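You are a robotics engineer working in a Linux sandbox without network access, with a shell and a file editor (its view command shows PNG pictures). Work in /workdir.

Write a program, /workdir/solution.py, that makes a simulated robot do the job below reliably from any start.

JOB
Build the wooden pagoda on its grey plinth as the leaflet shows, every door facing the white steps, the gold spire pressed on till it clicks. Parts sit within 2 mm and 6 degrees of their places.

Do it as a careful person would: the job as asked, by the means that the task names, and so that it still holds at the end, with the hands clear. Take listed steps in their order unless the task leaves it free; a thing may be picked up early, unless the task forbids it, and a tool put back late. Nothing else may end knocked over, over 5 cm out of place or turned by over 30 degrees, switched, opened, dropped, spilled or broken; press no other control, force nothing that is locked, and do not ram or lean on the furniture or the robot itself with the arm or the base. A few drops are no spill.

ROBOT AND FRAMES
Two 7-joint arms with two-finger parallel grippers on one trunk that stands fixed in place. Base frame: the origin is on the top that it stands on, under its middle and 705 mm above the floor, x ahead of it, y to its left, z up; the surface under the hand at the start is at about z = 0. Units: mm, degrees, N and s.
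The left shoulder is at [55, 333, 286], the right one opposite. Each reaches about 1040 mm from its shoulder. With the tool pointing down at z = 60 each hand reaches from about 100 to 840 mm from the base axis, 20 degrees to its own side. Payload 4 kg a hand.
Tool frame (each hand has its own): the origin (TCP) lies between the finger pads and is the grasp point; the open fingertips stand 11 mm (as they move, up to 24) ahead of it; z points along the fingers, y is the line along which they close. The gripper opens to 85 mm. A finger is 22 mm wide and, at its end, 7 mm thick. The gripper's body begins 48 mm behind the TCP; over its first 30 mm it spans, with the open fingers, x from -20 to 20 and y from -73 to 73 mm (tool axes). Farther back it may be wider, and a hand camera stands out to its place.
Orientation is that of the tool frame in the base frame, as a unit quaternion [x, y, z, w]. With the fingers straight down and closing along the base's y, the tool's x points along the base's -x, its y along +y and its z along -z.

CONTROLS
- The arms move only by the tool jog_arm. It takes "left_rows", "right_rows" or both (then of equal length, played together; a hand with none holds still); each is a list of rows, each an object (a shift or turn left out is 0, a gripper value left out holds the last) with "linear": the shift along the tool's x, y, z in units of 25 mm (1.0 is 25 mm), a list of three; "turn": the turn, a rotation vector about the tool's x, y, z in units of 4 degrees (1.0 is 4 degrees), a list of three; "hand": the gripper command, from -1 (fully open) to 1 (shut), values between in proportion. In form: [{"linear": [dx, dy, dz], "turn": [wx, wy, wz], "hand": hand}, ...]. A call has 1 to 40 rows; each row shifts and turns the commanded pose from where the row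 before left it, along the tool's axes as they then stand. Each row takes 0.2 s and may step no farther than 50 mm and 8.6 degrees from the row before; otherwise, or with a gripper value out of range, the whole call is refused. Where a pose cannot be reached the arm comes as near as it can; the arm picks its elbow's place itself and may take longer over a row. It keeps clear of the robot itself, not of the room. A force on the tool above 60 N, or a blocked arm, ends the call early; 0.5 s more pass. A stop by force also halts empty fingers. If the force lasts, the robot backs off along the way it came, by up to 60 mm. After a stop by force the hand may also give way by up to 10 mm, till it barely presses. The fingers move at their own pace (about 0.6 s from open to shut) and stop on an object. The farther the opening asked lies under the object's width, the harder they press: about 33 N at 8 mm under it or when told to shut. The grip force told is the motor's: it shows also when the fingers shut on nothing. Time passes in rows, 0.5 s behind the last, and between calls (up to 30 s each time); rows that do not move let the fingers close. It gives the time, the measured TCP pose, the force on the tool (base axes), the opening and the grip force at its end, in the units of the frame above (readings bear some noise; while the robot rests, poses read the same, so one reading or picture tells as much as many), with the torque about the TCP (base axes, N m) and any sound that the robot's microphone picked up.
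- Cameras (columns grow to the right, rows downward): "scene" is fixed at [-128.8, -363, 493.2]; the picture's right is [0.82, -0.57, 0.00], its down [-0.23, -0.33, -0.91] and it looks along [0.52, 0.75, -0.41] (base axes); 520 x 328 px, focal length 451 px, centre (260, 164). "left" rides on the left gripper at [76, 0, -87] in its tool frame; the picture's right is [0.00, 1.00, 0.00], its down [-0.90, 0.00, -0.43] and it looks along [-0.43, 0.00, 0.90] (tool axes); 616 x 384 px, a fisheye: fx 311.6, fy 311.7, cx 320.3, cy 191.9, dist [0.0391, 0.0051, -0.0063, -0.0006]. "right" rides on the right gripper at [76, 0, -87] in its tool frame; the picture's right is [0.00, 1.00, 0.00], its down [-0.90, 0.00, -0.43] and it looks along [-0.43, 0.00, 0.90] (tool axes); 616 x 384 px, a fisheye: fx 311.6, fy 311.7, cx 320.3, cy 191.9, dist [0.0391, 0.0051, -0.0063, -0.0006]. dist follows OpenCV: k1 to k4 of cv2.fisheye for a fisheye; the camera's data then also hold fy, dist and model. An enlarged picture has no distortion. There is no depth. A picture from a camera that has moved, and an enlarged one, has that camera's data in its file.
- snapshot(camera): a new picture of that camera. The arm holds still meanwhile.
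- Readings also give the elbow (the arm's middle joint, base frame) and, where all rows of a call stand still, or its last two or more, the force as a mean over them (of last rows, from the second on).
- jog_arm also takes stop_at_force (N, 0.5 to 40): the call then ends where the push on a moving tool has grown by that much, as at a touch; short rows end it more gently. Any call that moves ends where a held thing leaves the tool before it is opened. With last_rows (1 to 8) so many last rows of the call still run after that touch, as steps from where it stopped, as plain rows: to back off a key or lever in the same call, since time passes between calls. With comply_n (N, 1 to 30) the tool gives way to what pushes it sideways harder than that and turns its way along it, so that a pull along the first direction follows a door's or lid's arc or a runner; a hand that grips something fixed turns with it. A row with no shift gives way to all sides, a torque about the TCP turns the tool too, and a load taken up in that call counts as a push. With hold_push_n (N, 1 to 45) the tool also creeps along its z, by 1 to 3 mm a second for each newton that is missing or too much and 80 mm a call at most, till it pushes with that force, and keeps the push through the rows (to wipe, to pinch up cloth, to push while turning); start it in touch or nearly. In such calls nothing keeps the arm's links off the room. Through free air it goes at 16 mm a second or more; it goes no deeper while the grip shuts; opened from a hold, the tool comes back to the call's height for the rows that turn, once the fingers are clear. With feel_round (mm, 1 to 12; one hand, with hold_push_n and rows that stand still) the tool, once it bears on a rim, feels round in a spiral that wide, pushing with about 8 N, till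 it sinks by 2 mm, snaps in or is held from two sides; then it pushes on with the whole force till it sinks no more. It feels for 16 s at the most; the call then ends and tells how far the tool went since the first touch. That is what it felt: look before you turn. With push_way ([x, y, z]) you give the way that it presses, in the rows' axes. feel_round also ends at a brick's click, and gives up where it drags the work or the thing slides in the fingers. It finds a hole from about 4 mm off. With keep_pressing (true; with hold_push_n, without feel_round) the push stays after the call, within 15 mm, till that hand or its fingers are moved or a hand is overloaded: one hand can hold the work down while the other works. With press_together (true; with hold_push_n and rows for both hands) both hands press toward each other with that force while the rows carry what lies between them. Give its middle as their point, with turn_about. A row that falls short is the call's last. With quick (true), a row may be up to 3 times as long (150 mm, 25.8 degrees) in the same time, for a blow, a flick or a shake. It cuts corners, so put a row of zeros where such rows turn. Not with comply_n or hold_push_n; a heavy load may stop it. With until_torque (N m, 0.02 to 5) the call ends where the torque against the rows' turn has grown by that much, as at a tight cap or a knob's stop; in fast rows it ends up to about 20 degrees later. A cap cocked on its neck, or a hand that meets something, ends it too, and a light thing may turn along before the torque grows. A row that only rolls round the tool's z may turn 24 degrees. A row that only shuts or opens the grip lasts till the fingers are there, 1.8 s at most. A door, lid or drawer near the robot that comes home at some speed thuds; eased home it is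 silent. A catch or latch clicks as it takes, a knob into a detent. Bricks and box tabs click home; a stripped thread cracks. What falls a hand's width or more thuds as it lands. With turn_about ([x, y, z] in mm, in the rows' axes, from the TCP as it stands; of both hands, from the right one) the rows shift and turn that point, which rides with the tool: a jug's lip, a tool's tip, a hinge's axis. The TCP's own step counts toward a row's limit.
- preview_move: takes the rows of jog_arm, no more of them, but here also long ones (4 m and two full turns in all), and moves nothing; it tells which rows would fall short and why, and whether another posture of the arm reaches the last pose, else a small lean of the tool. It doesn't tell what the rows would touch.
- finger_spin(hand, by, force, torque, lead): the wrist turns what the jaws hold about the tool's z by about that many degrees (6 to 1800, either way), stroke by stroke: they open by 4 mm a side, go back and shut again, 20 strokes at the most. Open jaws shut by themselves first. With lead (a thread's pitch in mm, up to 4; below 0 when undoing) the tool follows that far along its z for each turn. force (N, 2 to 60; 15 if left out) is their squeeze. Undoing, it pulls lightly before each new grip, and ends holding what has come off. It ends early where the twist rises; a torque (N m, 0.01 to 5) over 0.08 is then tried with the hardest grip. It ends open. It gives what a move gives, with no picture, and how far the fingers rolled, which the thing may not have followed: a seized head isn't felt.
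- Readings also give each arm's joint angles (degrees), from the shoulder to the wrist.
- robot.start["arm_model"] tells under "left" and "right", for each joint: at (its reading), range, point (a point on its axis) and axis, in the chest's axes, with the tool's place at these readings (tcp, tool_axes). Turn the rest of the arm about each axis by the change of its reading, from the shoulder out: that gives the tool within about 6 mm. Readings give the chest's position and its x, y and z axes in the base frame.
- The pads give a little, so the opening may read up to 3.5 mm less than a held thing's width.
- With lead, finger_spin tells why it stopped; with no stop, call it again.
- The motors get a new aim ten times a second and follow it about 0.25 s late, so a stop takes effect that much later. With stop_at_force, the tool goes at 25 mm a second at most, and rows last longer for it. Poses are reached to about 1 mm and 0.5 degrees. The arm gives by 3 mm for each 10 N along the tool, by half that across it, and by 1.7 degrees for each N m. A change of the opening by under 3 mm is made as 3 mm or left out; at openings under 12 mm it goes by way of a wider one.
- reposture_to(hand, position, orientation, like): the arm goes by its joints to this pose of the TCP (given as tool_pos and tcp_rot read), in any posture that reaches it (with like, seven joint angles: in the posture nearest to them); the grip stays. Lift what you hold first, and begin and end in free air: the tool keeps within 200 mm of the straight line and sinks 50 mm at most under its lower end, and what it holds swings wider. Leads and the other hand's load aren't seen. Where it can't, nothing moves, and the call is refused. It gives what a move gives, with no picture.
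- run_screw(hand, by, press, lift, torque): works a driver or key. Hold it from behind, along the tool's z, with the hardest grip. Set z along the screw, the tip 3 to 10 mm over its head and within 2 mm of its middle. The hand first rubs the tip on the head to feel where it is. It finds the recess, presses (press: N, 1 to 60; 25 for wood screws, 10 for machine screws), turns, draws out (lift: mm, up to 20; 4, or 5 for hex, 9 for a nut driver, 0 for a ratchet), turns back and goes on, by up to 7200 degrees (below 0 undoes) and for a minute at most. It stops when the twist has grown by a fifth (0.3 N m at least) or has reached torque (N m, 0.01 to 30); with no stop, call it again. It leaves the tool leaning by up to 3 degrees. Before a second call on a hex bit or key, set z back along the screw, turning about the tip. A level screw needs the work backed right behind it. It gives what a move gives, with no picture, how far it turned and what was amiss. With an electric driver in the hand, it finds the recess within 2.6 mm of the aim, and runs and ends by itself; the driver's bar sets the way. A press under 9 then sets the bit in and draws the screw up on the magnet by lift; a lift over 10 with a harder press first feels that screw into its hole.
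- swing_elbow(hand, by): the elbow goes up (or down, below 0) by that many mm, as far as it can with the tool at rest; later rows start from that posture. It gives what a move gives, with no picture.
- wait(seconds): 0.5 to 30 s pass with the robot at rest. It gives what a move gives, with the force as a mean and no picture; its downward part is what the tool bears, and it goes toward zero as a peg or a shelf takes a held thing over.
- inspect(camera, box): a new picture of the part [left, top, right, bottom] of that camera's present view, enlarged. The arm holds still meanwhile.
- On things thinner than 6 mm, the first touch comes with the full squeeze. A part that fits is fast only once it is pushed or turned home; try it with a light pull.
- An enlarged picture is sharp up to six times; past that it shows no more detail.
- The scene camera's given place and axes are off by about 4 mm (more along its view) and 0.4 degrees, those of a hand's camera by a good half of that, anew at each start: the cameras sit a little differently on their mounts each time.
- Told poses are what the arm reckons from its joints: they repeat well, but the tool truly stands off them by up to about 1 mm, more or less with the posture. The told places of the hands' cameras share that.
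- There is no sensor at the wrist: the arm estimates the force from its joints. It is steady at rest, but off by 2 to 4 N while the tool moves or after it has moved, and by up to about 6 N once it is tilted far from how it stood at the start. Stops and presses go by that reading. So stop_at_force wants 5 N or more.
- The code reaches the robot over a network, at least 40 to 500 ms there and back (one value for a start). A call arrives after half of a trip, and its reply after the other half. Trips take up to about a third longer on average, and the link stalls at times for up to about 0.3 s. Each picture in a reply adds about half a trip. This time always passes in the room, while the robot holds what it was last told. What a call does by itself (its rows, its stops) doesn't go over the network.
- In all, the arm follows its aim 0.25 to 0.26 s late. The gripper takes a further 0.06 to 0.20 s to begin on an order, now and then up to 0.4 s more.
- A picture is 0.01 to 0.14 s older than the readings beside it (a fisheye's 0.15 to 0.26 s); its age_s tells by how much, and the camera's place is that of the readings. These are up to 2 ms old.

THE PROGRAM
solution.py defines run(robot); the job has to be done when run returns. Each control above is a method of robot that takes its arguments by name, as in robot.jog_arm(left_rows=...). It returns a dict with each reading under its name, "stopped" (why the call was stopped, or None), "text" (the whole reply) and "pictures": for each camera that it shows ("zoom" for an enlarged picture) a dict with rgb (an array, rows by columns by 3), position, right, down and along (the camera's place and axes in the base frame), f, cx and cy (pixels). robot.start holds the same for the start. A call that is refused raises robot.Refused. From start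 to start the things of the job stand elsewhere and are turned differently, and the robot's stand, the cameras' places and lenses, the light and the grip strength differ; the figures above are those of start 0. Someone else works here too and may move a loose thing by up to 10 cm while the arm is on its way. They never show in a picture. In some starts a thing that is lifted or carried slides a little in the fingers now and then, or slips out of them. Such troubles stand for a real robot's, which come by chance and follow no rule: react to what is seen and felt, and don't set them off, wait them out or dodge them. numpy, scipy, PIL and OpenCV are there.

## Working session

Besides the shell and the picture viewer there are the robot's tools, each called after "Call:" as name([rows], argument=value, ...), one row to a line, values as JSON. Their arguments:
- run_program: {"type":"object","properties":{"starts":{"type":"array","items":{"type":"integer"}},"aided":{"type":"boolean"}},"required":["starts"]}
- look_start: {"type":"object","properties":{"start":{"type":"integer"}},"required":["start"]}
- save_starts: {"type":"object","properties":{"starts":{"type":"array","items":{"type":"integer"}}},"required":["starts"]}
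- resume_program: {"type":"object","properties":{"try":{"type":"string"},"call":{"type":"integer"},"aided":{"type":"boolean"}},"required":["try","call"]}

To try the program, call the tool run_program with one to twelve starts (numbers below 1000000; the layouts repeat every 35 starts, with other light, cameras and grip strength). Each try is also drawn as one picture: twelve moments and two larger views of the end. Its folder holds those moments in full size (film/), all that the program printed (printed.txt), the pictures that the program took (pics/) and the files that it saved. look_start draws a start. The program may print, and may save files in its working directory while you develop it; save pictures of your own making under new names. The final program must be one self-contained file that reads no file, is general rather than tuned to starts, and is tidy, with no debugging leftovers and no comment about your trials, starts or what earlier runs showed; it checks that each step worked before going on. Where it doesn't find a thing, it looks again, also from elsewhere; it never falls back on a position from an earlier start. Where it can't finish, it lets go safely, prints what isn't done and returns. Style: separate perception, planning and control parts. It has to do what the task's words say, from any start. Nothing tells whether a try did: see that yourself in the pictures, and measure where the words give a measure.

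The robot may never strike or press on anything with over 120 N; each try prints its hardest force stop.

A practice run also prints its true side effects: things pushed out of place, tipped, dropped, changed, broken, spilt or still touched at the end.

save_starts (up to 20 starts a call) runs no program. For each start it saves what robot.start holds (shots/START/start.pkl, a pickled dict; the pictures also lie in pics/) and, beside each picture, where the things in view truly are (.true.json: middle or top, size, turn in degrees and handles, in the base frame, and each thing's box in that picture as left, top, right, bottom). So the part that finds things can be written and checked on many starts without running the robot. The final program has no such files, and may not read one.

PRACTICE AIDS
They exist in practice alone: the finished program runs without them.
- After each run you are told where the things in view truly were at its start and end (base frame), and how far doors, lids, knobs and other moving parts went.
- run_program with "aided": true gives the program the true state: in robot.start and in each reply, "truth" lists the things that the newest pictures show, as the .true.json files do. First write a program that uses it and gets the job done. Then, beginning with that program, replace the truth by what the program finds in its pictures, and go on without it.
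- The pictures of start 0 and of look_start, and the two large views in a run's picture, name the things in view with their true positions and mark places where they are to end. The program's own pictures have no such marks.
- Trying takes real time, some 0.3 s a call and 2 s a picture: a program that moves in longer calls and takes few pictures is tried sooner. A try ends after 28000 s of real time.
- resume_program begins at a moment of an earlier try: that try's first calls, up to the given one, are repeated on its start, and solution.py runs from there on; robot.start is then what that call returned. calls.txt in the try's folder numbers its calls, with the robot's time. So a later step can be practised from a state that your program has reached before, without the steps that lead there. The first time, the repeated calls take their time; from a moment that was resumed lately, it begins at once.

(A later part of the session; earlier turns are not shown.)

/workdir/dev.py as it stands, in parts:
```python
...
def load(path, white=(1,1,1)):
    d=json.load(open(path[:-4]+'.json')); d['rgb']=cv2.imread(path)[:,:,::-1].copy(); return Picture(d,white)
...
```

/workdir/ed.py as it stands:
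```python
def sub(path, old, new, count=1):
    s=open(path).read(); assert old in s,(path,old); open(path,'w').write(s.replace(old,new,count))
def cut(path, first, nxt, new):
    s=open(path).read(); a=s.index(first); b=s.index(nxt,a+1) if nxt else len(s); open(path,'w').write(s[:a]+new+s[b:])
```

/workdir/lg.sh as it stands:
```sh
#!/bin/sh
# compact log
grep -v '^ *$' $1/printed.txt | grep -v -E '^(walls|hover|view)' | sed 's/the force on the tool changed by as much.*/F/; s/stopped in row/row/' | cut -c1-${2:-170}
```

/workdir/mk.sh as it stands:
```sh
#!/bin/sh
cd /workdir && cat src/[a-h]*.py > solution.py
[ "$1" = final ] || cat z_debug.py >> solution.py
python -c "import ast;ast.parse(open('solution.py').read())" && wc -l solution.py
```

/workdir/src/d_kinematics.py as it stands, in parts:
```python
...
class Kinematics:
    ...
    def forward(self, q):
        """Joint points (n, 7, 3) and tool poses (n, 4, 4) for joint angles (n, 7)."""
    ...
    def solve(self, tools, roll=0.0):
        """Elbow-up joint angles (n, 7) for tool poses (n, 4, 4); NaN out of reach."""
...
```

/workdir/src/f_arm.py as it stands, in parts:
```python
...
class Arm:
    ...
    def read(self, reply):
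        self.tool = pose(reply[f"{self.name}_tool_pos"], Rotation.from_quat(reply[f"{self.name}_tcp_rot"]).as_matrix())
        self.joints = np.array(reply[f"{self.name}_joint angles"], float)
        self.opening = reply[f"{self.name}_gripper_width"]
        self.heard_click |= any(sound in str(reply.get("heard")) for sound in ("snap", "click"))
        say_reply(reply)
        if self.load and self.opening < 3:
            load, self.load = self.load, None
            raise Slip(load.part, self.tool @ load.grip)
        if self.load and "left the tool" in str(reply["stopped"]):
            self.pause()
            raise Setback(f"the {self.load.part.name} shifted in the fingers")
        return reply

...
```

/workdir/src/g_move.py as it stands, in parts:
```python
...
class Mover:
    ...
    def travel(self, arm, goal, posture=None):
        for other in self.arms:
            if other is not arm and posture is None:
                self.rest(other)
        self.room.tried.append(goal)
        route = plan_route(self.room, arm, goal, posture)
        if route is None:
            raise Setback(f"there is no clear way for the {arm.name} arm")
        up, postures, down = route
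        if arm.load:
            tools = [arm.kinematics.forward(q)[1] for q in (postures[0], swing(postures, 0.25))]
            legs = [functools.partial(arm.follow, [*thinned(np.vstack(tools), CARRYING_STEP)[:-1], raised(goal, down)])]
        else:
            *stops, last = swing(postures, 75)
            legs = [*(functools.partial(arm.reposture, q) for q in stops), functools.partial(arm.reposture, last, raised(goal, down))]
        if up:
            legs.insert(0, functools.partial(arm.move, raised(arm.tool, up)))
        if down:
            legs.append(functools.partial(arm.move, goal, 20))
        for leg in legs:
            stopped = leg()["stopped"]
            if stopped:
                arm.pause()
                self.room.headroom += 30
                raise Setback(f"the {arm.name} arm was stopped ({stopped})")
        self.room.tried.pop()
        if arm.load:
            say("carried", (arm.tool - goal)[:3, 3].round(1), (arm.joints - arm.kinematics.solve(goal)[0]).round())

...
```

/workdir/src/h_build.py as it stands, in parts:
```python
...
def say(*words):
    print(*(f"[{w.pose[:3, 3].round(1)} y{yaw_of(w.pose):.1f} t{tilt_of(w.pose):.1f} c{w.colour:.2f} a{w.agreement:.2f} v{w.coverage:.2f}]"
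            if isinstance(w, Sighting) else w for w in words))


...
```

```bash
cd /workdir && cat t12.py && cat dev.py
```

```text
from dev import *
for d in sys.argv[1:]:
    if not os.path.exists(d+'/final.pkl'): continue
    z=zooms(d); print(d); R=list(recs(d+'/final.pkl'))
    for stage in sorted({r.get('stage',0) for r in R}):
      A=[];L=[]
      for r in R:
        if r.get('stage',0)!=stage: continue
        r['file']=z[r['n']]; pic=fpic(r); P=[raised(T,-r['places'][0][2,3]-0.7) for T in r['places']]; Q={}
        for k in (6,4,2,0):
            covers=[(hand_solids(85),r['tool'])]+[(p.solids+p.extras,T) for j,(p,T) in enumerate(zip(KIT,P)) if j!=k]
            s=measure(pic,KIT[k],P[k],(3,3,1.5,0.01,0.01,3),covers); P[k]=s.pose; Q[k]=s
        off=np.array([P[k][:3,3] for k in (0,2,4,6)]); zz=off[:,2]-[0,58,118,178]; off=off[1:,:2]-off[0,:2]; A.append(off)
        L.append(unit(np.cross(UP,pic.eye-P[0][:3,3]))[:2])
        if '-v' in sys.argv: print(r['yaw'],r['arm'][0],' '.join(f'{o[0]:4.1f},{o[1]:4.1f}({Q[k].agreement:.1f})' for o,k in zip(off,(2,4,6))),zz)
      A=np.array(A);L=np.array(L)
      lat=np.linalg.lstsq(L,np.einsum('vki,vi->vk',A,L),rcond=None)[0].T
      print(stage,'mean',len(A),A.mean(0).ravel().round(1),'lateral',lat.ravel().round(1),'top',np.linalg.norm(lat[-1]).round(1),'scatter',A.std(0)[-1].round(1))
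import json, glob, pickle, os, sys
exec(''.join(open(f).read() for f in sorted(glob.glob('/workdir/src/[a-e]*.py'))))
np.set_printoptions(precision=2,suppress=True,linewidth=170)
def load(path, white=(1,1,1)):
    d=json.load(open(path[:-4]+'.json')); d['rgb']=cv2.imread(path)[:,:,::-1].copy(); return Picture(d,white)
def tname(p): return 'pagoda '+p.name if ' ' not in p.name else p.name.replace(' ',' pagoda ')
def tpose(p,t):
    T=upright([*t['centre'][:2],t['foot_top_z'][0]],t['yaw'])
    return T@pose((0,4.5,0)) if p is PLINTH else T
def tool_of(pic):
    A=np.array([[0,1,0],[-0.9026,0,-0.4305],[-0.4305,0,0.9026]]).T
    R=pic.axes@A.T
    return pose(pic.eye-R@[76,0,-87],R)
def overlay(pic,bodies,covers=(),k=1,gain=None):
    im=pic.rgb[:,:,::-1].astype(float); im=np.clip(im*(gain or 110/im.mean()),0,255).astype(np.uint8)
    im=cv2.resize(im,None,fx=k,fy=k,interpolation=cv2.INTER_CUBIC)
    for solids,T in bodies:
        P,N,_=visible_outline(pic,solids,T,covers,(),1.0)
        for u,v in pic.project(P): cv2.circle(im,(int(round((u+.5)*k-.5)),int(round((v+.5)*k-.5))),0,(255,255,0),1)
    return im
def tile(ims,cols,name,sc=1):
    ims=[cv2.resize(i,None,fx=sc,fy=sc,interpolation=cv2.INTER_AREA) if sc!=1 else i for i in ims]
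    h=max(i.shape[0] for i in ims); w=max(i.shape[1] for i in ims)
    ims=[cv2.copyMakeBorder(i,0,h-i.shape[0],0,w-i.shape[1],0) for i in ims]
    while len(ims)%cols: ims.append(np.zeros_like(ims[0]))
    cv2.imwrite(name,np.vstack([np.hstack(ims[k:k+cols]) for k in range(0,len(ims),cols)]))
SURV=sorted(glob.glob('/workdir/runs/00[89]_start*'))
def survey_zooms(d):
    tr=json.load(open(d+'/truth.json')); names=sorted(n for n in tr if 'pagoda' in n)
    for k,n in enumerate(names):
        p=[q for q in KIT if tname(q)==n][0]
        yield p,load(sorted(glob.glob(d+'/pics/*zoom.png'))[6+k]),tpose(p,tr[n])
def calib(path):
    pic=load(path); return read_fingers(pic,tool_of(pic),85.2)
def loadc(path,cal):
    pic=load(path,cal[2]); pic.eye=pic.eye+tool_of(pic)[:3,:3]@cal[1]; return pic
def zooms(d): return sorted(glob.glob(d+'/pics/*zoom.png'),key=lambda f:int(os.path.basename(f).split('_')[0]))
def recs(f):
    f=open(f,'rb')
    while True:
        try: yield pickle.load(f)
        except EOFError: return
def fits(d):
    out=[]; f=open(d+'/fits.pkl','rb'); z=zooms(d)
    while True:
        try: r=pickle.load(f)
        except EOFError: return out
        r['file']=z[r['n']]; r['P']=[p for p in KIT if p.name==r['part']][0]; out.append(r)
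def fpic(r):
    p=load(r['file'],r['white']); p.eye=r['eye']; return p
def fover(r,T=None):
    im=overlay(fpic(r),[(r['P'].solids,r['pose'] if T is None else T)]); cv2.putText(im,f"{r['n']} {r['who']} {r['part']}",(4,16),0,0.55,(255,255,255),1); return im
def truth(n):
    tr={}
    for f in glob.glob(f'/workdir/shots/{n%35}/pics/*.true.json'):
        for t in json.load(open(f))['things']: tr[t['name']]=t
    return tr
```

```bash
cd /workdir && python - <<'E'
from ed import *
sub('src/g_move.py','''say("carried", (arm.tool - goal)[:3, 3].round(1), (arm.joints - arm.kinematics.solve(goal)[0]).round())''',
'''say("carried", *(arm.kinematics.forward(q)[0][0, 3].round() for q in (arm.joints, arm.kinematics.solve(goal)[0])), arm.name)''')
sub('src/f_arm.py','''            load, self.load = self.load, None
''','''            load, self.load = self.load, None
            say("SLIP", load.part.name, (self.tool @ load.grip)[:3, 3].round())
''')
E
./mk.sh; sed -n 1,30p runs/021_start19/calls.txt | cut -c1-200; ./lg.sh runs/021_start19 | grep -A12 -B4 slipped | grep -v ^lead
```

```text
1806 solution.py
1 2.9 s reposture_to
2 11.9 s reposture_to
3 13.0 s wait
4 13.1 s inspect
5 16.5 s reposture_to
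6 26.4 s reposture_to
7 27.5 s wait
8 27.6 s inspect
9 28.2 s inspect
10 31.0 s inspect
11 33.0 s inspect
12 34.9 s inspect
13 36.9 s inspect
14 39.2 s inspect
15 40.2 s inspect
16 40.8 s inspect
17 41.9 s inspect
18 43.3 s inspect
19 44.6 s inspect
20 46.0 s inspect
21 49.5 s reposture_to
22 54.7 s reposture_to
23 55.8 s wait
24 55.9 s inspect
25 59.1 s reposture_to
26 62.1 s reposture_to
27 65.2 s reposture_to
28 68.2 s reposture_to
29 68.4 s inspect
30 70.1 s jog_arm
located large roof [[323.  311.1   4.8] y-1.9 t0.1 c1.00 a0.93 v1.00] change [ 1.2 -0.6  2.1]
before closing [[322.5 310.9   4.7] y-2.0 t0.1 c0.96 a0.92 v0.84] change [-0.4 -0.2 -0.1] tool off [-1.1 -0.5  0.1]
held large roof [[322.8 311.   35.2] y-1.9 t0.1 c0.97 a0.97 v0.76] change [ 1.7 -0.4 -0.3] [-0.1 -0.1 -0.1]
  reply 116.9 None row 8 (right hand): the held thing left the tool; the commanded pose is now the measured one
Setback: the large roof slipped out of the fingers.
confirm large roof [[319.3 255.5   9.4] y94.0 t5.4 c0.95 a1.00 v0.99]
plan large roof right lean 0
located large roof [[319.3 254.9   9.6] y94.0 t5.3 c0.96 a0.96 v0.98] change [-0.  -0.6  0.1]
before closing [[319.4 255.2   9.5] y94.0 t5.1 c0.93 a0.99 v0.81] change [ 0.1  0.3 -0.1] tool off [-0.4 -0.5 -0.2]
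held large roof [[319.2 255.3  39.7] y94.0 t4.9 c0.94 a0.97 v0.76] change [ 1.2  0.4 -0.2] [-0.   0.1  0. ]
carried [1.2 1.2 0.6] [ 8. -0.  9. -0. -3.  1.  3.]
located large storey [[246.6 -60.6  22.4] y134.8 t0.2 c0.95 a1.00 v0.75] change [-1.2  0.3  0.2]
held large roof [[ 262.7 -159.1   91.9] y45.1 t0.5 c0.97 a1.00 v0.77] change [0.6 0.2 4.8] [-0.4  0.1  0. ]
held large roof [[246.1 -61.6  76. ] y44.6 t0.2 c0.98 a0.99 v0.76] change [-0. -0.  0.] [-0.   0.  -0.1]
  reply 172.7 None row 12 (right hand): F
```

Call:
run_program(starts=[22,23,25,26,27,28,32,34])

```text
start 22: the program ran to its end; ended at 446 s after 254 calls; force stops 0; side effects: none; picture: runs/022_start22/film.png
truly, at the start (base frame, mm): pagoda plinth middle [295.0, 491.0, 17.0], turned -137.0 degrees; large pagoda storey middle [191.0, 683.0, 28.0], turned -5.0 degrees; large pagoda roof middle [263.0, 810.0, 24.0], turned -79.0 degrees; medium pagoda storey middle [192.0, 335.0, 28.0], turned -174.0 degrees; medium pagoda roof middle [290.0, 291.0, 24.0], turned -95.0 degrees; small pagoda storey middle [188.0, 251.0, 28.0], turned -106.0 degrees; small pagoda roof middle [292.0, 682.0, 24.0], turned -77.0 degrees; pagoda spire middle [169.0, 777.0, 26.0], turned -85.0 degrees; yellow stacking ring middle [450.0, 125.0, 61.0], turned -90.0 degrees; leaflet middle [537.0, 426.0, 133.0], turned -89.0 degrees; orange stacking ring middle [450.0, 125.0, 43.0], turned -90.0 degrees; shape sorter lid middle [413.0, -65.0, 89.0], turned to -0.0 degrees (shut 0.0, open 115.0); red stacking ring middle [450.0, 125.0, 25.0], turned -90.0 degrees; ring stacker middle [450.0, 125.0, 72.0], turned -90.0 degrees; shape sorter box middle [415.0, -65.0, 43.0], turned -90.0 degrees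; green stacking ring middle [315.0, 135.0, 9.0], turned -90.0 degrees
truly, at the end (base frame, mm): pagoda plinth middle [296.0, 492.0, 17.0], turned -138.0 degrees; large pagoda storey middle [299.0, 488.0, 46.0], turned -138.0 degrees; large pagoda roof middle [299.0, 488.0, 76.0], turned -48.0 degrees; medium pagoda storey middle [299.0, 488.0, 106.0], turned -138.0 degrees; medium pagoda roof middle [300.0, 488.0, 136.0], turned -48.0 degrees; small pagoda storey middle [299.0, 487.0, 166.0], turned -138.0 degrees; small pagoda roof middle [300.0, 487.0, 196.0], turned -48.0 degrees; pagoda spire middle [300.0, 487.0, 226.0], turned -132.0 degrees; leaflet middle [537.0, 426.0, 133.0], turned -89.0 degrees; wooden play tray middle [246.0, 292.0, 7.0], turned -92.0 degrees; yellow stacking ring middle [450.0, 125.0, 61.0], turned -90.0 degrees; orange stacking ring middle [450.0, 125.0, 43.0], turned -90.0 degrees; green stacking ring middle [315.0, 135.0, 9.0], turned -90.0 degrees; red stacking ring middle [450.0, 125.0, 25.0], turned -90.0 degrees; ring stacker middle [450.0, 125.0, 72.0], turned -90.0 degrees; blue stacking ring middle [235.0, 80.0, 9.0], turned -90.0 degrees
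truly, parts that move: shape sorter lid turns from 0 (shut) to 115 (open) degrees: -0 at the start, -0 to -0 on the way, -0 at the end; top grey drawer slides from 0 (shut) to 296 (open) mm: 0 at the start, 0 to 0 on the way, 0 at the end; middle grey drawer slides from 0 (shut) to 296 (open) mm: 0 at the start, 0 to 0 on the way, 0 at the end; left birch drawer slides from 0 (shut) to 304 (open) mm: 0 at the start, 0 to 0 on the way, 0 at the end
ose now lies on the row's line, as far along as the tool got
lowered spire [-0.12 -0.07  2.18]
  reply 402.2 snap stopped in row 11 (left hand): the force on the tool changed by as much as was asked; the commanded pose now lies on the row's line, as far along as the tool got
pressed 16 [0.86 0.85 0.38] 15.2
eased [-0.1 -0.4  0.6] [0.  0.  1.4]
located spire [[300.2 486.8 207.8] y-48.0 t0.8 c0.91 a0.94 v1.00] change [0.1 0.2 2.5]
SEATED spire [-0.  -0.2  3. ] -0.2
The pagoda is built.
cpu 62

start 23: the program ran to its end; ended at 506 s after 252 calls; force stops 0; side effects: none; picture: runs/022_start23/film.png
truly, at the start (base frame, mm): pagoda plinth middle [301.0, -68.0, 17.0], turned -50.0 degrees; large pagoda storey middle [233.0, 163.0, 28.0], turned -12.0 degrees; large pagoda roof middle [320.0, 279.0, 24.0], turned -86.0 degrees; medium pagoda storey middle [251.0, -232.0, 28.0], turned -171.0 degrees; medium pagoda roof middle [352.0, -271.0, 24.0], turned -92.0 degrees; small pagoda storey middle [252.0, -316.0, 28.0], turned -103.0 degrees; small pagoda roof middle [332.0, 148.0, 24.0], turned -84.0 degrees; pagoda spire middle [223.0, 258.0, 26.0], turned -92.0 degrees; teal fish ball middle [478.0, 284.0, 52.0], turned -90.0 degrees; green and orange spiky ball middle [579.0, 269.0, 59.0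], turned 11.0 degrees; pink and blue spiky ball middle [535.0, 369.0, 59.0], turned 13.0 degrees; leaflet middle [589.0, -90.0, 133.0], turned -89.0 degrees; clear scalloped dish middle [531.0, 308.0, 15.0], turned -90.0 degrees; grey plush raccoon middle [719.0, 226.0, 90.0]; red plush dog middle [717.0, 406.0, 103.0]; wooden play tray middle [285.0, 215.0, 7.0], turned -92.0 degrees
truly, at the end (base frame, mm): pagoda plinth middle [299.0, -68.0, 17.0], turned -49.0 degrees; large pagoda storey middle [303.0, -65.0, 46.0], turned -49.0 degrees; large pagoda roof middle [303.0, -65.0, 76.0], turned -139.0 degrees; medium pagoda storey middle [303.0, -65.0, 106.0], turned -49.0 degrees; medium pagoda roof middle [303.0, -65.0, 136.0], turned -49.0 degrees; small pagoda storey middle [303.0, -65.0, 166.0], turned -49.0 degrees; small pagoda roof middle [303.0, -65.0, 196.0], turned -139.0 degrees; pagoda spire middle [303.0, -65.0, 226.0], turned -138.0 degrees; wooden play tray middle [308.0, -271.0, 7.0], turned -89.0 degrees; leaflet middle [589.0, -90.0, 133.0], turned -89.0 degrees; green stacking ring middle [365.0, -415.0, 9.0], turned -90.0 degrees; yellow stacking ring middle [500.0, -425.0, 61.0], turned -90.0 degrees; orange stacking ring middle [500.0, -425.0, 43.0], turned -90.0 degrees; red stacking ring middle [500.0, -425.0, 25.0], turned -90.0 degrees; ring stacker middle [500.0, -425.0, 72.0], turned -90.0 degrees
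 [[303.9 -64.3 208.4] y-49.0 t0.0 c0.96 a1.00 v0.73] change [0.1 0.  0. ] [-0.   0.2  0. ]
  reply 459.0 snap stopped in row 11 (right hand): the force on the tool changed by as much as was asked; the commanded pose now lies on the row's line, as far along as the tool got
pressed 16 [ 1.68  1.09 -0.19] 16.1
eased [-0.9  0.2  0.7] [0.  0.  0.8]
located spire [[303.6 -64.7 208.6] y-49.1 t0.2 c0.96 a0.95 v1.00] change [ 1.4 -0.1  2. ]
SEATED spire [0.5 0.1 2.7] -0.1
The pagoda is built.
cpu 59

start 25: the program ran to its end; ended at 422 s after 233 calls; force stops 0; side effects: none; picture: runs/022_start25/film.png
truly, at the start (base frame, mm): pagoda plinth middle [342.0, -36.0, 17.0], turned 136.0 degrees; large pagoda storey middle [246.0, 148.0, 28.0], turned -9.0 degrees; large pagoda roof middle [326.0, 269.0, 24.0], turned -83.0 degrees; medium pagoda storey middle [265.0, -200.0, 28.0], turned -176.0 degrees; medium pagoda roof middle [362.0, -247.0, 24.0], turned -97.0 degrees; small pagoda storey middle [260.0, -284.0, 28.0], turned -108.0 degrees; small pagoda roof middle [346.0, 139.0, 24.0], turned -81.0 degrees; pagoda spire middle [231.0, 243.0, 26.0], turned -89.0 degrees; leaflet middle [596.0, -119.0, 133.0], turned -91.0 degrees; teal fish ball middle [478.0, 284.0, 52.0], turned -90.0 degrees; green and orange spiky ball middle [579.0, 269.0, 59.0], turned 11.0 degrees; pink and blue spiky ball middle [535.0, 369.0, 59.0], turned 13.0 degrees; clear scalloped dish middle [531.0, 308.0, 15.0], turned -90.0 degrees; wooden play tray middle [318.0, -244.0, 7.0], turned -94.0 degrees; grey plush raccoon middle [719.0, 226.0, 90.0]; red plush dog middle [717.0, 406.0, 103.0]
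truly, at the end (base frame, mm): pagoda plinth middle [342.0, -36.0, 17.0], turned 136.0 degrees; large pagoda storey middle [339.0, -39.0, 46.0], turned 136.0 degrees; large pagoda roof middle [339.0, -39.0, 76.0], turned -134.0 degrees; medium pagoda storey middle [339.0, -39.0, 106.0], turned 136.0 degrees; medium pagoda roof middle [340.0, -38.0, 136.0], turned -44.0 degrees; small pagoda storey middle [339.0, -39.0, 166.0], turned 136.0 degrees; small pagoda roof middle [339.0, -39.0, 196.0], turned -134.0 degrees; pagoda spire middle [339.0, -39.0, 226.0], turned -107.0 degrees; leaflet middle [596.0, -119.0, 133.0], turned -91.0 degrees; wooden play tray middle [318.0, -244.0, 7.0], turned -94.0 degrees; yellow stacking ring middle [500.0, -425.0, 61.0], turned -90.0 degrees; green stacking ring middle [365.0, -415.0, 9.0], turned -90.0 degrees; orange stacking ring middle [500.0, -425.0, 43.0], turned -90.0 degrees; red stacking ring middle [500.0, -425.0, 25.0], turned -90.0 degrees; ring stacker middle [500.0, -425.0, 72.0], turned -90.0 degrees; wooden play tray middle [295.0, 203.0, 7.0], turned -89.0 degrees
truly, parts that move: top grey drawer slides from 0 (shut) to 296 (open) mm: 0 at the start, 0 to 0 on the way, 0 at the end; left birch drawer slides from 0 (shut) to 304 (open) mm: 0 at the start, 0 to 0 on the way, 0 at the end; middle grey drawer slides from 0 (shut) to 296 (open) mm: 0 at the start, 0 to 0 on the way, 0 at the end
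lowered spire [0.45 1.12 1.6 ]
  reply 364.8 None stopped in row 11 (right hand): the force on the tool changed by as much as was asked; the commanded pose now lies on the row's line, as far along as the tool got
pressed 16 [1.72 1.38 1.2 ] 15.1
  reply 368.9 snap None
pressed 24 [ 1.06  2.31 -2.4 ] 15.1
eased [ 0.3  0.5 -2.8] [ 0.   0.  -1.4]
located spire [[338.7 -38.6 207.5] y-12.8 t0.4 c0.97 a0.96 v1.00] change [ 0.  -0.3  4.7]
SEATED spire [0.4 0.2 1.8] 30.8
The pagoda is built.
cpu 45

start 26: the program ran to its end; ended at 54 s after 26 calls; force stops 0; side effects: none; picture: runs/022_start26/film.png
truly, at the start (base frame, mm): pagoda plinth middle [334.0, -63.0, 17.0], turned 148.0 degrees; large pagoda storey middle [196.0, 204.0, 28.0], turned -23.0 degrees; large pagoda roof middle [303.0, 302.0, 24.0], turned -97.0 degrees; medium pagoda storey middle [257.0, -212.0, 28.0], turned -173.0 degrees; medium pagoda roof middle [356.0, -253.0, 24.0], turned -94.0 degrees; small pagoda storey middle [256.0, -296.0, 28.0], turned -105.0 degrees; small pagoda roof middle [291.0, 172.0, 24.0], turned -95.0 degrees; pagoda spire middle [204.0, 300.0, 26.0], turned -103.0 degrees; teal fish ball middle [478.0, 284.0, 52.0], turned -90.0 degrees; green and orange spiky ball middle [579.0, 269.0, 59.0], turned 11.0 degrees; pink and blue spiky ball middle [535.0, 369.0, 59.0], turned 13.0 degrees; clear scalloped dish middle [531.0, 308.0, 15.0], turned -90.0 degrees; grey plush raccoon middle [719.0, 226.0, 90.0]; leaflet middle [582.0, -120.0, 133.0], turned -88.0 degrees; red plush dog middle [717.0, 406.0, 103.0]; wooden play tray middle [257.0, 246.0, 7.0], turned -103.0 degrees
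truly, at the end (base frame, mm): pagoda plinth middle [334.0, -63.0, 17.0], turned 148.0 degrees; large pagoda storey middle [196.0, 204.0, 28.0], turned -23.0 degrees; large pagoda roof middle [303.0, 302.0, 24.0], turned -97.0 degrees; medium pagoda storey middle [257.0, -212.0, 28.0], turned -173.0 degrees; medium pagoda roof middle [356.0, -253.0, 24.0], turned -94.0 degrees; small pagoda storey middle [256.0, -296.0, 28.0], turned -105.0 degrees; small pagoda roof middle [291.0, 172.0, 24.0], turned -95.0 degrees; pagoda spire middle [204.0, 300.0, 26.0], turned -103.0 degrees; wooden play tray middle [257.0, 246.0, 7.0], turned -103.0 degrees; teal fish ball middle [478.0, 284.0, 52.0], turned -90.0 degrees
: there is no clear way for the left arm.
plan large storey right lean 0
Setback: there is no clear way for the left arm.
plan large storey right lean 0
Setback: there is no clear way for the left arm.
plan large storey right lean 0
Setback: there is no clear way for the left arm.
plan large storey right lean 0
Setback: there is no clear way for the left arm.
plan large storey right lean 0
Setback: there is no clear way for the left arm.
SETBACK there is no clear way for the left arm
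cpu 19

start 27: the program ran to its end; ended at 444 s after 255 calls; force stops 0; side effects: none; picture: runs/022_start27/film.png
truly, at the start (base frame, mm): pagoda plinth middle [278.0, -56.0, 17.0], turned 147.0 degrees; large pagoda storey middle [242.0, 189.0, 28.0], turned -2.0 degrees; large pagoda roof middle [306.0, 319.0, 24.0], turned -76.0 degrees; medium pagoda storey middle [245.0, -229.0, 28.0], turned -163.0 degrees; medium pagoda roof middle [350.0, -254.0, 24.0], turned -84.0 degrees; small pagoda storey middle [257.0, -312.0, 28.0], turned -95.0 degrees; small pagoda roof middle [343.0, 193.0, 24.0], turned -74.0 degrees; pagoda spire middle [215.0, 281.0, 26.0], turned -82.0 degrees; teal fish ball middle [478.0, 284.0, 52.0], turned -90.0 degrees; pink and blue spiky ball middle [535.0, 369.0, 59.0], turned 13.0 degrees; green and orange spiky ball middle [579.0, 269.0, 59.0], turned 11.0 degrees; clear scalloped dish middle [531.0, 308.0, 15.0], turned -90.0 degrees; leaflet middle [590.0, -84.0, 133.0], turned -89.0 degrees; red plush dog middle [717.0, 406.0, 103.0]; grey plush raccoon middle [719.0, 226.0, 90.0]; wooden play tray middle [306.0, -260.0, 7.0], turned -81.0 degrees
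truly, at the end (base frame, mm): pagoda plinth middle [278.0, -61.0, 17.0], turned 146.0 degrees; large pagoda storey middle [276.0, -65.0, 46.0], turned 146.0 degrees; large pagoda roof middle [276.0, -65.0, 76.0], turned -124.0 degrees; medium pagoda roof middle [277.0, -65.0, 136.0], turned -34.0 degrees; small pagoda storey middle [277.0, -65.0, 166.0], turned 146.0 degrees; small pagoda roof middle [277.0, -65.0, 196.0], turned -124.0 degrees; pagoda spire middle [277.0, -65.0, 226.0], turned -113.0 degrees; wooden play tray middle [306.0, -260.0, 7.0], turned -81.0 degrees; leaflet middle [590.0, -84.0, 133.0], turned -89.0 degrees; green stacking ring middle [365.0, -415.0, 9.0], turned -90.0 degrees; yellow stacking ring middle [500.0, -425.0, 61.0], turned -90.0 degrees; orange stacking ring middle [500.0, -425.0, 43.0], turned -90.0 degrees; red stacking ring middle [500.0, -425.0, 25.0], turned -90.0 degrees; ring stacker middle [500.0, -425.0, 72.0], turned -90.0 degrees; blue stacking ring middle [285.0, -470.0, 9.0], turned -90.0 degrees
truly, parts that move: top grey drawer slides from 0 (shut) to 296 (open) mm: 0 at the start, 0 to 0 on the way, 0 at the end; middle grey drawer slides from 0 (shut) to 296 (open) mm: 0 at the start, 0 to 0 on the way, 0 at the end; left birch drawer slides from 0 (shut) to 304 (open) mm: 0 at the start, 0 to 0 on the way, 0 at the end
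got
lowered spire [0.04 0.35 2.02]
  reply 395.9 None stopped in row 11 (right hand): the force on the tool changed by as much as was asked; the commanded pose now lies on the row's line, as far along as the tool got
pressed 16 [1.04 1.25 1.62] 15.6
  reply 399.9 snap None
pressed 24 [ 1.11  2.28 -2.97] 15.6
eased [ 0.6  0.7 -3.1] [ 0.  0. -2.]
located spire [[278.2 -65.6 207.1] y-34.1 t0.6 c0.99 a0.94 v1.00] change [-0.2  0.4  4.9]
SEATED spire [0.4 1.1 1.8] 0.5
The pagoda is built.
cpu 45

start 28: the program ran to its end; ended at 408 s after 225 calls; force stops 0; side effects: none; picture: runs/022_start28/film.png
truly, at the start (base frame, mm): pagoda plinth middle [261.0, 364.0, 17.0], turned 111.0 degrees; large pagoda storey middle [238.0, 598.0, 28.0], turned -3.0 degrees; large pagoda roof middle [306.0, 727.0, 24.0], turned -77.0 degrees; medium pagoda storey middle [252.0, 219.0, 28.0], turned -174.0 degrees; medium pagoda roof middle [351.0, 176.0, 24.0], turned -95.0 degrees; small pagoda storey middle [250.0, 135.0, 28.0], turned -106.0 degrees; small pagoda roof middle [338.0, 600.0, 24.0], turned -75.0 degrees; pagoda spire middle [213.0, 691.0, 26.0], turned -83.0 degrees; yellow stacking ring middle [500.0, 25.0, 61.0], turned -90.0 degrees; shape sorter lid middle [463.0, -165.0, 89.0], turned to -0.0 degrees (shut 0.0, open 115.0); orange stacking ring middle [500.0, 25.0, 43.0], turned -90.0 degrees; green stacking ring middle [365.0, 35.0, 9.0], turned -90.0 degrees; red stacking ring middle [500.0, 25.0, 25.0], turned -90.0 degrees; red cube block middle [330.0, -90.0, 16.0], turned -90.0 degrees; blue stacking ring middle [285.0, -20.0, 9.0], turned -90.0 degrees; ring stacker middle [500.0, 25.0, 72.0], turned -90.0 degrees
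truly, at the end (base frame, mm): pagoda plinth middle [261.0, 363.0, 17.0], turned 111.0 degrees; large pagoda storey middle [257.0, 362.0, 46.0], turned 111.0 degrees; large pagoda roof middle [257.0, 362.0, 76.0], turned -69.0 degrees; medium pagoda storey middle [256.0, 363.0, 106.0], turned 111.0 degrees; medium pagoda roof middle [256.0, 363.0, 136.0], turned -69.0 degrees; small pagoda storey middle [256.0, 363.0, 166.0], turned 111.0 degrees; small pagoda roof middle [256.0, 363.0, 196.0], turned -69.0 degrees; pagoda spire middle [256.0, 363.0, 226.0], turned -122.0 degrees; wooden play tray middle [307.0, 177.0, 7.0], turned -92.0 degrees; leaflet middle [538.0, 313.0, 133.0], turned -92.0 degrees; green stacking ring middle [365.0, 35.0, 9.0], turned -90.0 degrees; yellow stacking ring middle [500.0, 25.0, 61.0], turned -90.0 degrees; orange stacking ring middle [500.0, 25.0, 43.0], turned -90.0 degrees; blue stacking ring middle [285.0, -20.0, 9.0], turned -90.0 degrees; red stacking ring middle [500.0, 25.0, 25.0], turned -90.0 degrees; ring stacker middle [500.0, 25.0, 72.0], turned -90.0 degrees
truly, parts that move: shape sorter lid turns from 0 (shut) to 115 (open) degrees: -0 at the start, -0 to -0 on the way, -0 at the end; top grey drawer slides from 0 (shut) to 296 (open) mm: 0 at the start, 0 to 0 on the way, 0 at the end; middle grey drawer slides from 0 (shut) to 296 (open) mm: 0 at the start, 0 to 0 on the way, 0 at the end
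e now lies on the row's line, as far along as the tool got
pressed 16 [1.3  1.28 1.52] 15.7
  reply 366.3 snap stopped in row 15 (left hand): the force on the tool changed by as much as was asked; the commanded pose now lies on the row's line, as far along as the tool got
pressed 24 [ 0.72  0.62 -1.89] 15.7
eased [-0.4  0.1 -1.6] [ 0.   0.  -0.9]
located spire [[256.2 363.2 207.6] y-38.6 t0.4 c0.95 a0.94 v1.00] change [1.  0.1 3.9]
SEATED spire [0.6 0.2 2.3] 30.5
The pagoda is built.
cpu 51

start 32: the program ran to its end; ended at 443 s after 266 calls; force stops 0; side effects: none; picture: runs/022_start32/film.png
truly, at the start (base frame, mm): pagoda plinth middle [302.0, -61.0, 17.0], turned -42.0 degrees; large pagoda storey middle [237.0, 148.0, 28.0], turned -15.0 degrees; large pagoda roof middle [329.0, 260.0, 24.0], turned -89.0 degrees; medium pagoda storey middle [262.0, -219.0, 28.0], turned -169.0 degrees; medium pagoda roof middle [364.0, -253.0, 24.0], turned -90.0 degrees; small pagoda storey middle [266.0, -303.0, 28.0], turned -101.0 degrees; small pagoda roof middle [336.0, 129.0, 24.0], turned -87.0 degrees; pagoda spire middle [231.0, 243.0, 26.0], turned -95.0 degrees; leaflet middle [577.0, -124.0, 133.0], turned -88.0 degrees; teal fish ball middle [478.0, 284.0, 52.0], turned -90.0 degrees; green and orange spiky ball middle [579.0, 269.0, 59.0], turned 11.0 degrees; wooden play tray middle [320.0, -256.0, 7.0], turned -87.0 degrees; wooden play tray middle [292.0, 198.0, 7.0], turned -95.0 degrees; pink and blue spiky ball middle [535.0, 369.0, 59.0], turned 13.0 degrees; yellow stacking ring middle [500.0, -425.0, 61.0], turned -90.0 degrees; clear scalloped dish middle [531.0, 308.0, 15.0], turned -90.0 degrees
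truly, at the end (base frame, mm): pagoda plinth middle [315.0, -80.0, 17.0], turned -37.0 degrees; large pagoda storey middle [318.0, -76.0, 46.0], turned -37.0 degrees; large pagoda roof middle [318.0, -76.0, 76.0], turned -127.0 degrees; medium pagoda storey middle [318.0, -75.0, 106.0], turned -37.0 degrees; medium pagoda roof middle [318.0, -75.0, 136.0], turned -37.0 degrees; small pagoda storey middle [318.0, -75.0, 166.0], turned -37.0 degrees; small pagoda roof middle [317.0, -75.0, 196.0], turned -37.0 degrees; pagoda spire middle [317.0, -75.0, 226.0], turned -113.0 degrees; leaflet middle [577.0, -124.0, 133.0], turned -88.0 degrees; wooden play tray middle [320.0, -256.0, 7.0], turned -87.0 degrees; yellow stacking ring middle [500.0, -425.0, 61.0], turned -90.0 degrees; green stacking ring middle [365.0, -415.0, 9.0], turned -90.0 degrees; orange stacking ring middle [500.0, -425.0, 43.0], turned -90.0 degrees; red stacking ring middle [500.0, -425.0, 25.0], turned -90.0 degrees; ring stacker middle [500.0, -425.0, 72.0], turned -90.0 degrees; blue stacking ring middle [285.0, -470.0, 9.0], turned -90.0 degrees
ose now lies on the row's line, as far along as the tool got
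lowered spire [0.52 0.03 2.02]
  reply 401.1 snap stopped in row 11 (right hand): the force on the tool changed by as much as was asked; the commanded pose now lies on the row's line, as far along as the tool got
pressed 16 [1.41 0.93 0.72] 15.6
eased [-0.3 -0.1  1. ] [0.  0.  1.7]
located spire [[317.4 -73.6 207.7] y-35.9 t0.5 c0.98 a0.92 v1.00] change [-0.4  0.7  1.6]
SEATED spire [-0.7  0.6  2.6] 0.4
The pagoda is built.
cpu 81

start 34: the program ran to its end; ended at 362 s after 220 calls; force stops 0; side effects: none; picture: runs/022_start34/film.png
truly, at the start (base frame, mm): pagoda plinth middle [282.0, 473.0, 17.0], turned 155.0 degrees; large pagoda storey middle [235.0, 694.0, 28.0], turned -6.0 degrees; large pagoda roof middle [309.0, 818.0, 24.0], turned -80.0 degrees; medium pagoda storey middle [247.0, 314.0, 28.0], turned -171.0 degrees; medium pagoda roof middle [348.0, 276.0, 24.0], turned -92.0 degrees; small pagoda storey middle [249.0, 230.0, 28.0], turned -103.0 degrees; small pagoda roof middle [335.0, 690.0, 24.0], turned -78.0 degrees; pagoda spire middle [215.0, 788.0, 26.0], turned -86.0 degrees; shape sorter lid middle [463.0, -65.0, 89.0], turned to -0.0 degrees (shut 0.0, open 115.0); red cube block middle [330.0, 10.0, 16.0], turned -90.0 degrees; yellow stacking ring middle [500.0, 125.0, 61.0], turned -90.0 degrees; blue cylinder block middle [308.0, -43.0, 19.0], turned -73.0 degrees; orange stacking ring middle [500.0, 125.0, 43.0], turned -90.0 degrees; shape sorter box middle [465.0, -65.0, 43.0], turned -90.0 degrees; green stacking ring middle [365.0, 135.0, 9.0], turned -90.0 degrees; blue stacking ring middle [285.0, 80.0, 9.0], turned -90.0 degrees
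truly, at the end (base frame, mm): pagoda plinth middle [282.0, 472.0, 17.0], turned 156.0 degrees; large pagoda storey middle [280.0, 468.0, 46.0], turned 155.0 degrees; large pagoda roof middle [280.0, 469.0, 76.0], turned -24.0 degrees; medium pagoda storey middle [280.0, 469.0, 106.0], turned 156.0 degrees; medium pagoda roof middle [280.0, 469.0, 136.0], turned -25.0 degrees; small pagoda storey middle [279.0, 469.0, 166.0], turned 155.0 degrees; small pagoda roof middle [279.0, 468.0, 196.0], turned -25.0 degrees; pagoda spire middle [279.0, 468.0, 226.0], turned -110.0 degrees; wooden play tray middle [304.0, 276.0, 7.0], turned -89.0 degrees; leaflet middle [559.0, 424.0, 133.0], turned -80.0 degrees; green stacking ring middle [365.0, 135.0, 9.0], turned -90.0 degrees; yellow stacking ring middle [500.0, 125.0, 61.0], turned -90.0 degrees; orange stacking ring middle [500.0, 125.0, 43.0], turned -90.0 degrees; red stacking ring middle [500.0, 125.0, 25.0], turned -90.0 degrees; ring stacker middle [500.0, 125.0, 72.0], turned -90.0 degrees; blue stacking ring middle [285.0, 80.0, 9.0], turned -90.0 degrees
truly, parts that move: shape sorter lid turns from 0 (shut) to 115 (open) degrees: -0 at the start, -0 to -0 on the way, -0 at the end; left birch drawer slides from 0 (shut) to 304 (open) mm: 0 at the start, 0 to 0 on the way, 0 at the end
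y-24.5 t0.1 c0.94 a0.99 v0.74] change [-0.1  0.   0.1] [-0. -0.  0.]
hover error [ 1.03  0.42 12.22]
  reply 313.1 snap stopped in row 11 (left hand): the force on the tool changed by as much as was asked; the commanded pose now lies on the row's line, as far along as the tool got
lowered spire [1.05 0.26 1.42]
eased [-0.2 -0.2  2.5] [0.  0.  2.4]
located spire [[279.2 468.7 207.2] y-24.0 t0.5 c0.96 a0.93 v1.00] change [0.6 0.5 0.1]
SEATED spire [0.4 0.3 2.6] 0.4
The pagoda is built.
cpu 45
```

```bash
cd /workdir && ./lg.sh runs/022_start26 | head -30; for s in 22 23 25 27 28 32 34; do echo == $s; grep -E '^(Setback|SLIP|aside|confirm)' runs/022_start$s/printed.txt | cut -c1-140; done; python t12.py runs/022_start* 2>&1 | grep -v ^runs; cat runs/022*/printed.txt | grep ^carried | sed 's/[][]/ /g' | awk '{d=sqrt(($2-$5)^2+($3-$6)^2+($4-$7)^2); if(d>45) print d, $0}'
```

```text
right fingers 0.95 [-1.8  0.2  1. ]
left fingers 0.94 [-0.2  0.2 -1. ]
lead 0.92 large storey [[196.  203.3   4.1] y66.6 t0.0 c0.98 a0.97 v1.00]
lead 0.92 spire [[204.5 299.    5.8] y0.2 t0.0 c0.93 a0.85 v1.00]
lead 0.91 plinth [[330.9 -70.4  -2.3] y147.9 t0.0 c1.00 a0.99 v1.00]
lead 0.88 large roof [[303.4 301.5   2.8] y82.7 t0.0 c0.99 a1.00 v1.00]
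lead 0.77 medium storey [[ 255.5 -215.6    3.2] y6.7 t0.0 c0.82 a0.97 v1.00]
lead 0.71 small storey [[661.5 433.1   5.9] y-1.6 t0.0 c0.21 a0.41 v0.61]
lead 0.69 medium roof [[ 355.5 -256.6    4.9] y-4.1 t0.0 c0.88 a0.97 v1.00]
lead 0.63 small roof [[290.6 170.1   2.3] y84.7 t0.0 c0.73 a0.99 v1.00]
lead 0.5 small storey [[ 254.2 -299.1    4.4] y74.5 t0.0 c0.78 a0.99 v1.00]
located large storey [[197.1 205.5   3.9] y66.8 t0.1 c0.88 a1.00 v1.00] change [ 1.1  2.2 -0.2]
plan large storey right lean 0
Setback: there is no clear way for the left arm.
plan large storey right lean 0
Setback: there is no clear way for the left arm.
plan large storey right lean 0
Setback: there is no clear way for the left arm.
plan large storey right lean 0
Setback: there is no clear way for the left arm.
plan large storey right lean 0
Setback: there is no clear way for the left arm.
plan large storey right lean 0
Setback: there is no clear way for the left arm.
plan large storey right lean 0
Setback: there is no clear way for the left arm.
plan large storey right lean 0
Setback: there is no clear way for the left arm.
plan large storey right lean 0
Setback: there is no clear way for the left arm.
== 22
Setback: the large storey shifted in the fingers.
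SLIP large storey [222. 633.  45.]
Setback: the large storey slipped out of the fingers.
confirm large storey [[212.1 650.6   3.5] y-33.9 t0.1 c0.93 a1.00 v1.00]
Setback: the fingers met something on their way to the large roof.
== 23
Setback: the fingers met something on their way to the large storey.
Setback: the large storey shifted in the fingers.
Setback: the medium storey shifted in the fingers.
== 25
== 27
== 28
== 32
SLIP large storey [270. -53.  67.]
Setback: the large storey slipped out of the fingers.
confirm large storey [[208.9 -18.1  -2.2] y-130.7 t0.1 c0.97 a0.96 v1.00]
Setback: the large storey shifted in the fingers.
Setback: it found no way there; nothing moved.
== 34
0 mean 5 [ 0.2 -0.7  0.6 -0.9  0.6 -1.4] lateral [ 0.3 -0.6  0.7 -0.8  0.5 -1.3] top 1.4 scatter [0.6 0.8]
0 mean 6 [ 0.3  0.4  0.3  0.1 -0.2 -0.1] lateral [ 0.2  0.6  0.4  0.4 -0.   0.4] top 0.4 scatter [1.  0.9]
0 mean 6 [ 0.7 -0.3  0.8  0.1  0.5 -0.5] lateral [ 0.6 -0.1  0.7  0.3  0.3 -0.2] top 0.3 scatter [0.7 0.8]
0 mean 6 [ 0.7 -0.   1.4  0.1  2.  -0. ] lateral [0.5 0.  1.3 0.  1.8 0. ] top 1.8 scatter [0.4 1.1]
0 mean 5 [-0.4  0.5 -0.6  1.1 -1.5  1.3] lateral [-0.3  0.6 -0.5  0.9 -1.2  1.1] top 1.7 scatter [0.7 0.8]
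0 mean 6 [ 0.4  0.3  0.3  1.3 -0.1  1.1] lateral [ 0.4  0.4  0.2  1.1 -0.2  1.3] top 1.3 scatter [0.6 1. ]
0 mean 6 [ 0.2  0.3 -0.7  0.1 -1.  -0.1] lateral [ 0.2  0.4 -0.6  0.3 -1.  -0. ] top 1.0 scatter [0.8 0.8]
47.592 carried  122. 424. 691.   142. 381. 695.  left
64.6297 carried   94. 155. 667.   148. 190. 673.  left
121.429 carried   298. -292.  631.    216. -206.  656.  right
71.638 carried  242. 255. 658.   188. 209. 668.  left
121.47 carried   276. -299.  645.    189. -218.  670.  right
65.681 carried  208. 246. 671.   153. 211. 679.  left
70.8872 carried  -100.  256.  668.   -111.  326.  670.  left
94.9158 carried  -90. 231. 666.   -108.  324.  672.  left
89.2973 carried   93.  77. 620.   170. 120. 634.  left
97.4166 carried   98. 482. 677.   145. 398. 692.  left
```

```bash
cd /workdir && ls shots | head -3; python - <<'E'
import json,glob
f=glob.glob('shots/0/pics/*.true.json')[0]
d=json.load(open(f)); print(d.keys()); print(d['things'][:2])
E
grep -l truth runs/*/printed.txt | head; ls runs | tr '\n' ' '; ./lg.sh runs/022_start27 | grep -E '^(lowered|felt|eased|hover|located|SEATED|pressed)'
```

```text
0
1
10
dict_keys(['time_s', 'things'])
[{'name': 'pagoda plinth', 'centre': [318.0, 366.0, 17.0], 'size': [120.0, 129.0, 34.0], 'yaw': -15.0, 'tilt': 0, 'foot_top_z': [0.0, 34.0], 'box': [204, 191, 272, 230]}, {'name': 'large pagoda storey', 'centre': [179.0, 549.0, 28.0], 'size': [56.0, 56.0, 44.0], 'yaw': 2.0, 'tilt': 0, 'foot_top_z': [6.0, 50.0], 'box': [145, 176, 161, 201]}]
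runs/004_start1/printed.txt
002_start1 004_start1 005_start1 006_start6 007_start2 007_start7 008_start2 009_start11 009_start12 009_start18 009_start24 009_start3 009_start31 009_start33 009_start7 010_start1 011_start0 011_start13 011_start20 011_start8 012_start8 013_start8 014_start13 015_start1 015_start2 015_start29 015_start30 016_start1 017_start2 017_start3 017_start30 017_start4 017_start5 017_start6 018_start6 019_start10 019_start14 019_start15 019_start2 019_start30 019_start9 020_start10 020_start9 021_start16 021_start17 021_start19 021_start21 022_start22 022_start23 022_start25 022_start26 022_start27 022_start28 022_start32 022_start34 located large storey [[242.9 189.7   4.3] y88.2 t0.2 c0.96 a1.00 v1.00] change [1.4 1.7 1.8]
located large storey [[242.2 187.6   4.8] y-2.0 t0.0 c0.97 a1.00 v1.00] change [-0.7 -2.2  0.5]
located plinth [[275.9 -59.6  -0.7] y147.3 t0.1 c1.00 a0.98 v0.82] change [-0.2  2.6  1.5]
lowered large storey [ 0.16 -0.5   6.33]
felt [-3.55 -7.51 -2.57]
eased [-1.4 -6.1 -0.3] [1.8 0.4 0.6]
located large storey [[275.3 -65.1  21.9] y146.1 t0.2 c0.98 a1.00 v0.86] change [ 0.8  0.6 -0.9]
located large storey [[275.  -66.   22.8] y146.2 t0.1 c0.97 a1.00 v0.86] change [-0.3 -0.9  0.9]
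located plinth [[275.3 -65.6  -0.4] y146.0 t0.1 c0.99 a0.98 v0.80] change [-0.6 -6.   0.3]
lowered large storey [-0.49  0.25  6.62]
felt [-1.03 -0.32 -0.78]
eased [ 0.2  0.1 -0.3] [1.8 0.4 0.2]
located large storey [[276.4 -65.8  22.8] y146.2 t0.1 c0.98 a1.00 v0.86] change [ 0.9 -0.2 -0.5]
SEATED large storey [ 1.2 -0.2 -0.8] 0.2
located large roof [[307.4 318.5   5. ] y13.9 t0.1 c0.96 a1.00 v1.00] change [ 1.4 -0.2  1. ]
located large storey [[276.8 -65.8  23.1] y146.2 t0.0 c0.98 a1.00 v1.00] change [ 0.3 -0.   0.3]
lowered large roof [-0.72  0.29  0.33]
eased [-1.6 -0.6  0.9] [-1.8 -0.4  1.3]
located large roof [[276.2 -66.8  56.5] y-34.2 t0.3 c0.97 a0.99 v1.00] change [ 1.  -0.5 -1.2]
SEATED large roof [-0.6 -1.  -0.5] -0.3
located medium storey [[ 244.2 -228.     5.6] y-163.2 t0.1 c0.72 a1.00 v1.00] change [-1.2  4.   2. ]
located large roof [[275.7 -65.4  57.7] y146.1 t0.2 c0.99 a1.00 v1.00] change [-0.5  1.4  1.1]
lowered medium storey [-0.15  0.29 -0.27]
eased [ 0.8  0.2 -0.1] [1.8 0.4 0.7]
located medium storey [[276.2 -64.7  82.9] y145.9 t0.2 c0.97 a1.00 v1.00] change [-0.3  0.6 -0.5]
SEATED medium storey [ 0.4  0.7 -0.8] -0.3
located medium roof [[ 349.7 -255.     5.5] y5.4 t0.2 c0.93 a0.95 v1.00] change [-1.4  2.   2.2]
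located medium storey [[277.  -66.   83.5] y145.6 t0.0 c0.96 a1.00 v1.00] change [ 0.9 -1.3  0.6]
lowered medium roof [-0.56  0.26 -0.31]
eased [-1.2 -0.4  0.7] [-1.8 -0.3  0.7]
located medium roof [[276.4 -67.1 117.3] y55.4 t0.2 c0.98 a0.94 v1.00] change [ 0.6 -0.6 -0.7]
SEATED medium roof [-0.7 -1.1 -0.2] -0.2
located small storey [[ 256.3 -313.9    4. ] y84.4 t0.1 c0.83 a1.00 v1.00] change [-2.2  0.3 -1. ]
located small storey [[ 258.6 -312.2    3.2] y84.4 t0.6 c0.91 a1.00 v1.00] change [ 2.2  1.7 -0.8]
located small storey [[ 256.7 -311.8    5.1] y-95.3 t0.1 c0.88 a1.00 v1.00] change [-1.8  0.4  1.9]
located medium roof [[276.1 -65.8 117.6] y145.7 t0.2 c0.98 a1.00 v1.00] change [-0.3  1.3  0.3]
lowered small storey [ 0.13 -0.28 -0.55]
eased [1.4 1.1 0.3] [1.8 0.3 0.4]
located small storey [[277.  -64.8 143.4] y145.7 t0.2 c0.96 a1.00 v1.00] change [-0.5 -0.1 -0.5]
SEATED small storey [ 0.9  1.  -0.3] -0.0
located small roof [[343.8 191.4   2.8] y16.1 t0.3 c0.96 a0.94 v1.00] change [ 1.3 -0.9 -1.6]
located small storey [[277.4 -66.  143.4] y145.4 t0.0 c0.94 a1.00 v1.00] change [ 0.4 -1.2  0. ]
lowered small roof [-0.53  0.59  6.28]
felt [ 1.3   0.48 -0.51]
eased [-0.   0.1 -0.2] [-1.8 -0.3  0.5]
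located small roof [[277.6 -66.6 176.6] y-34.6 t0.2 c0.97 a0.97 v1.00] change [ 0.2 -0.6 -0.3]
SEATED small roof [ 0.2 -0.5 -0.8] -0.1
located spire [[215.8 280.4   6.4] y-1.5 t0.2 c1.00 a0.95 v1.00] change [ 1.   0.4 -0.3]
located small roof [[277.8 -66.7 177.3] y145.4 t0.0 c0.96 a0.96 v1.00] change [ 0.3 -0.1  0.8]
lowered spire [0.04 0.35 2.02]
pressed 16 [1.04 1.25 1.62] 15.6
pressed 24 [ 1.11  2.28 -2.97] 15.6
eased [ 0.6  0.7 -3.1] [ 0.  0. -2.]
located spire [[278.2 -65.6 207.1] y-34.1 t0.6 c0.99 a0.94 v1.00] change [-0.2  0.4  4.9]
SEATED spire [0.4 1.1 1.8] 0.5
```

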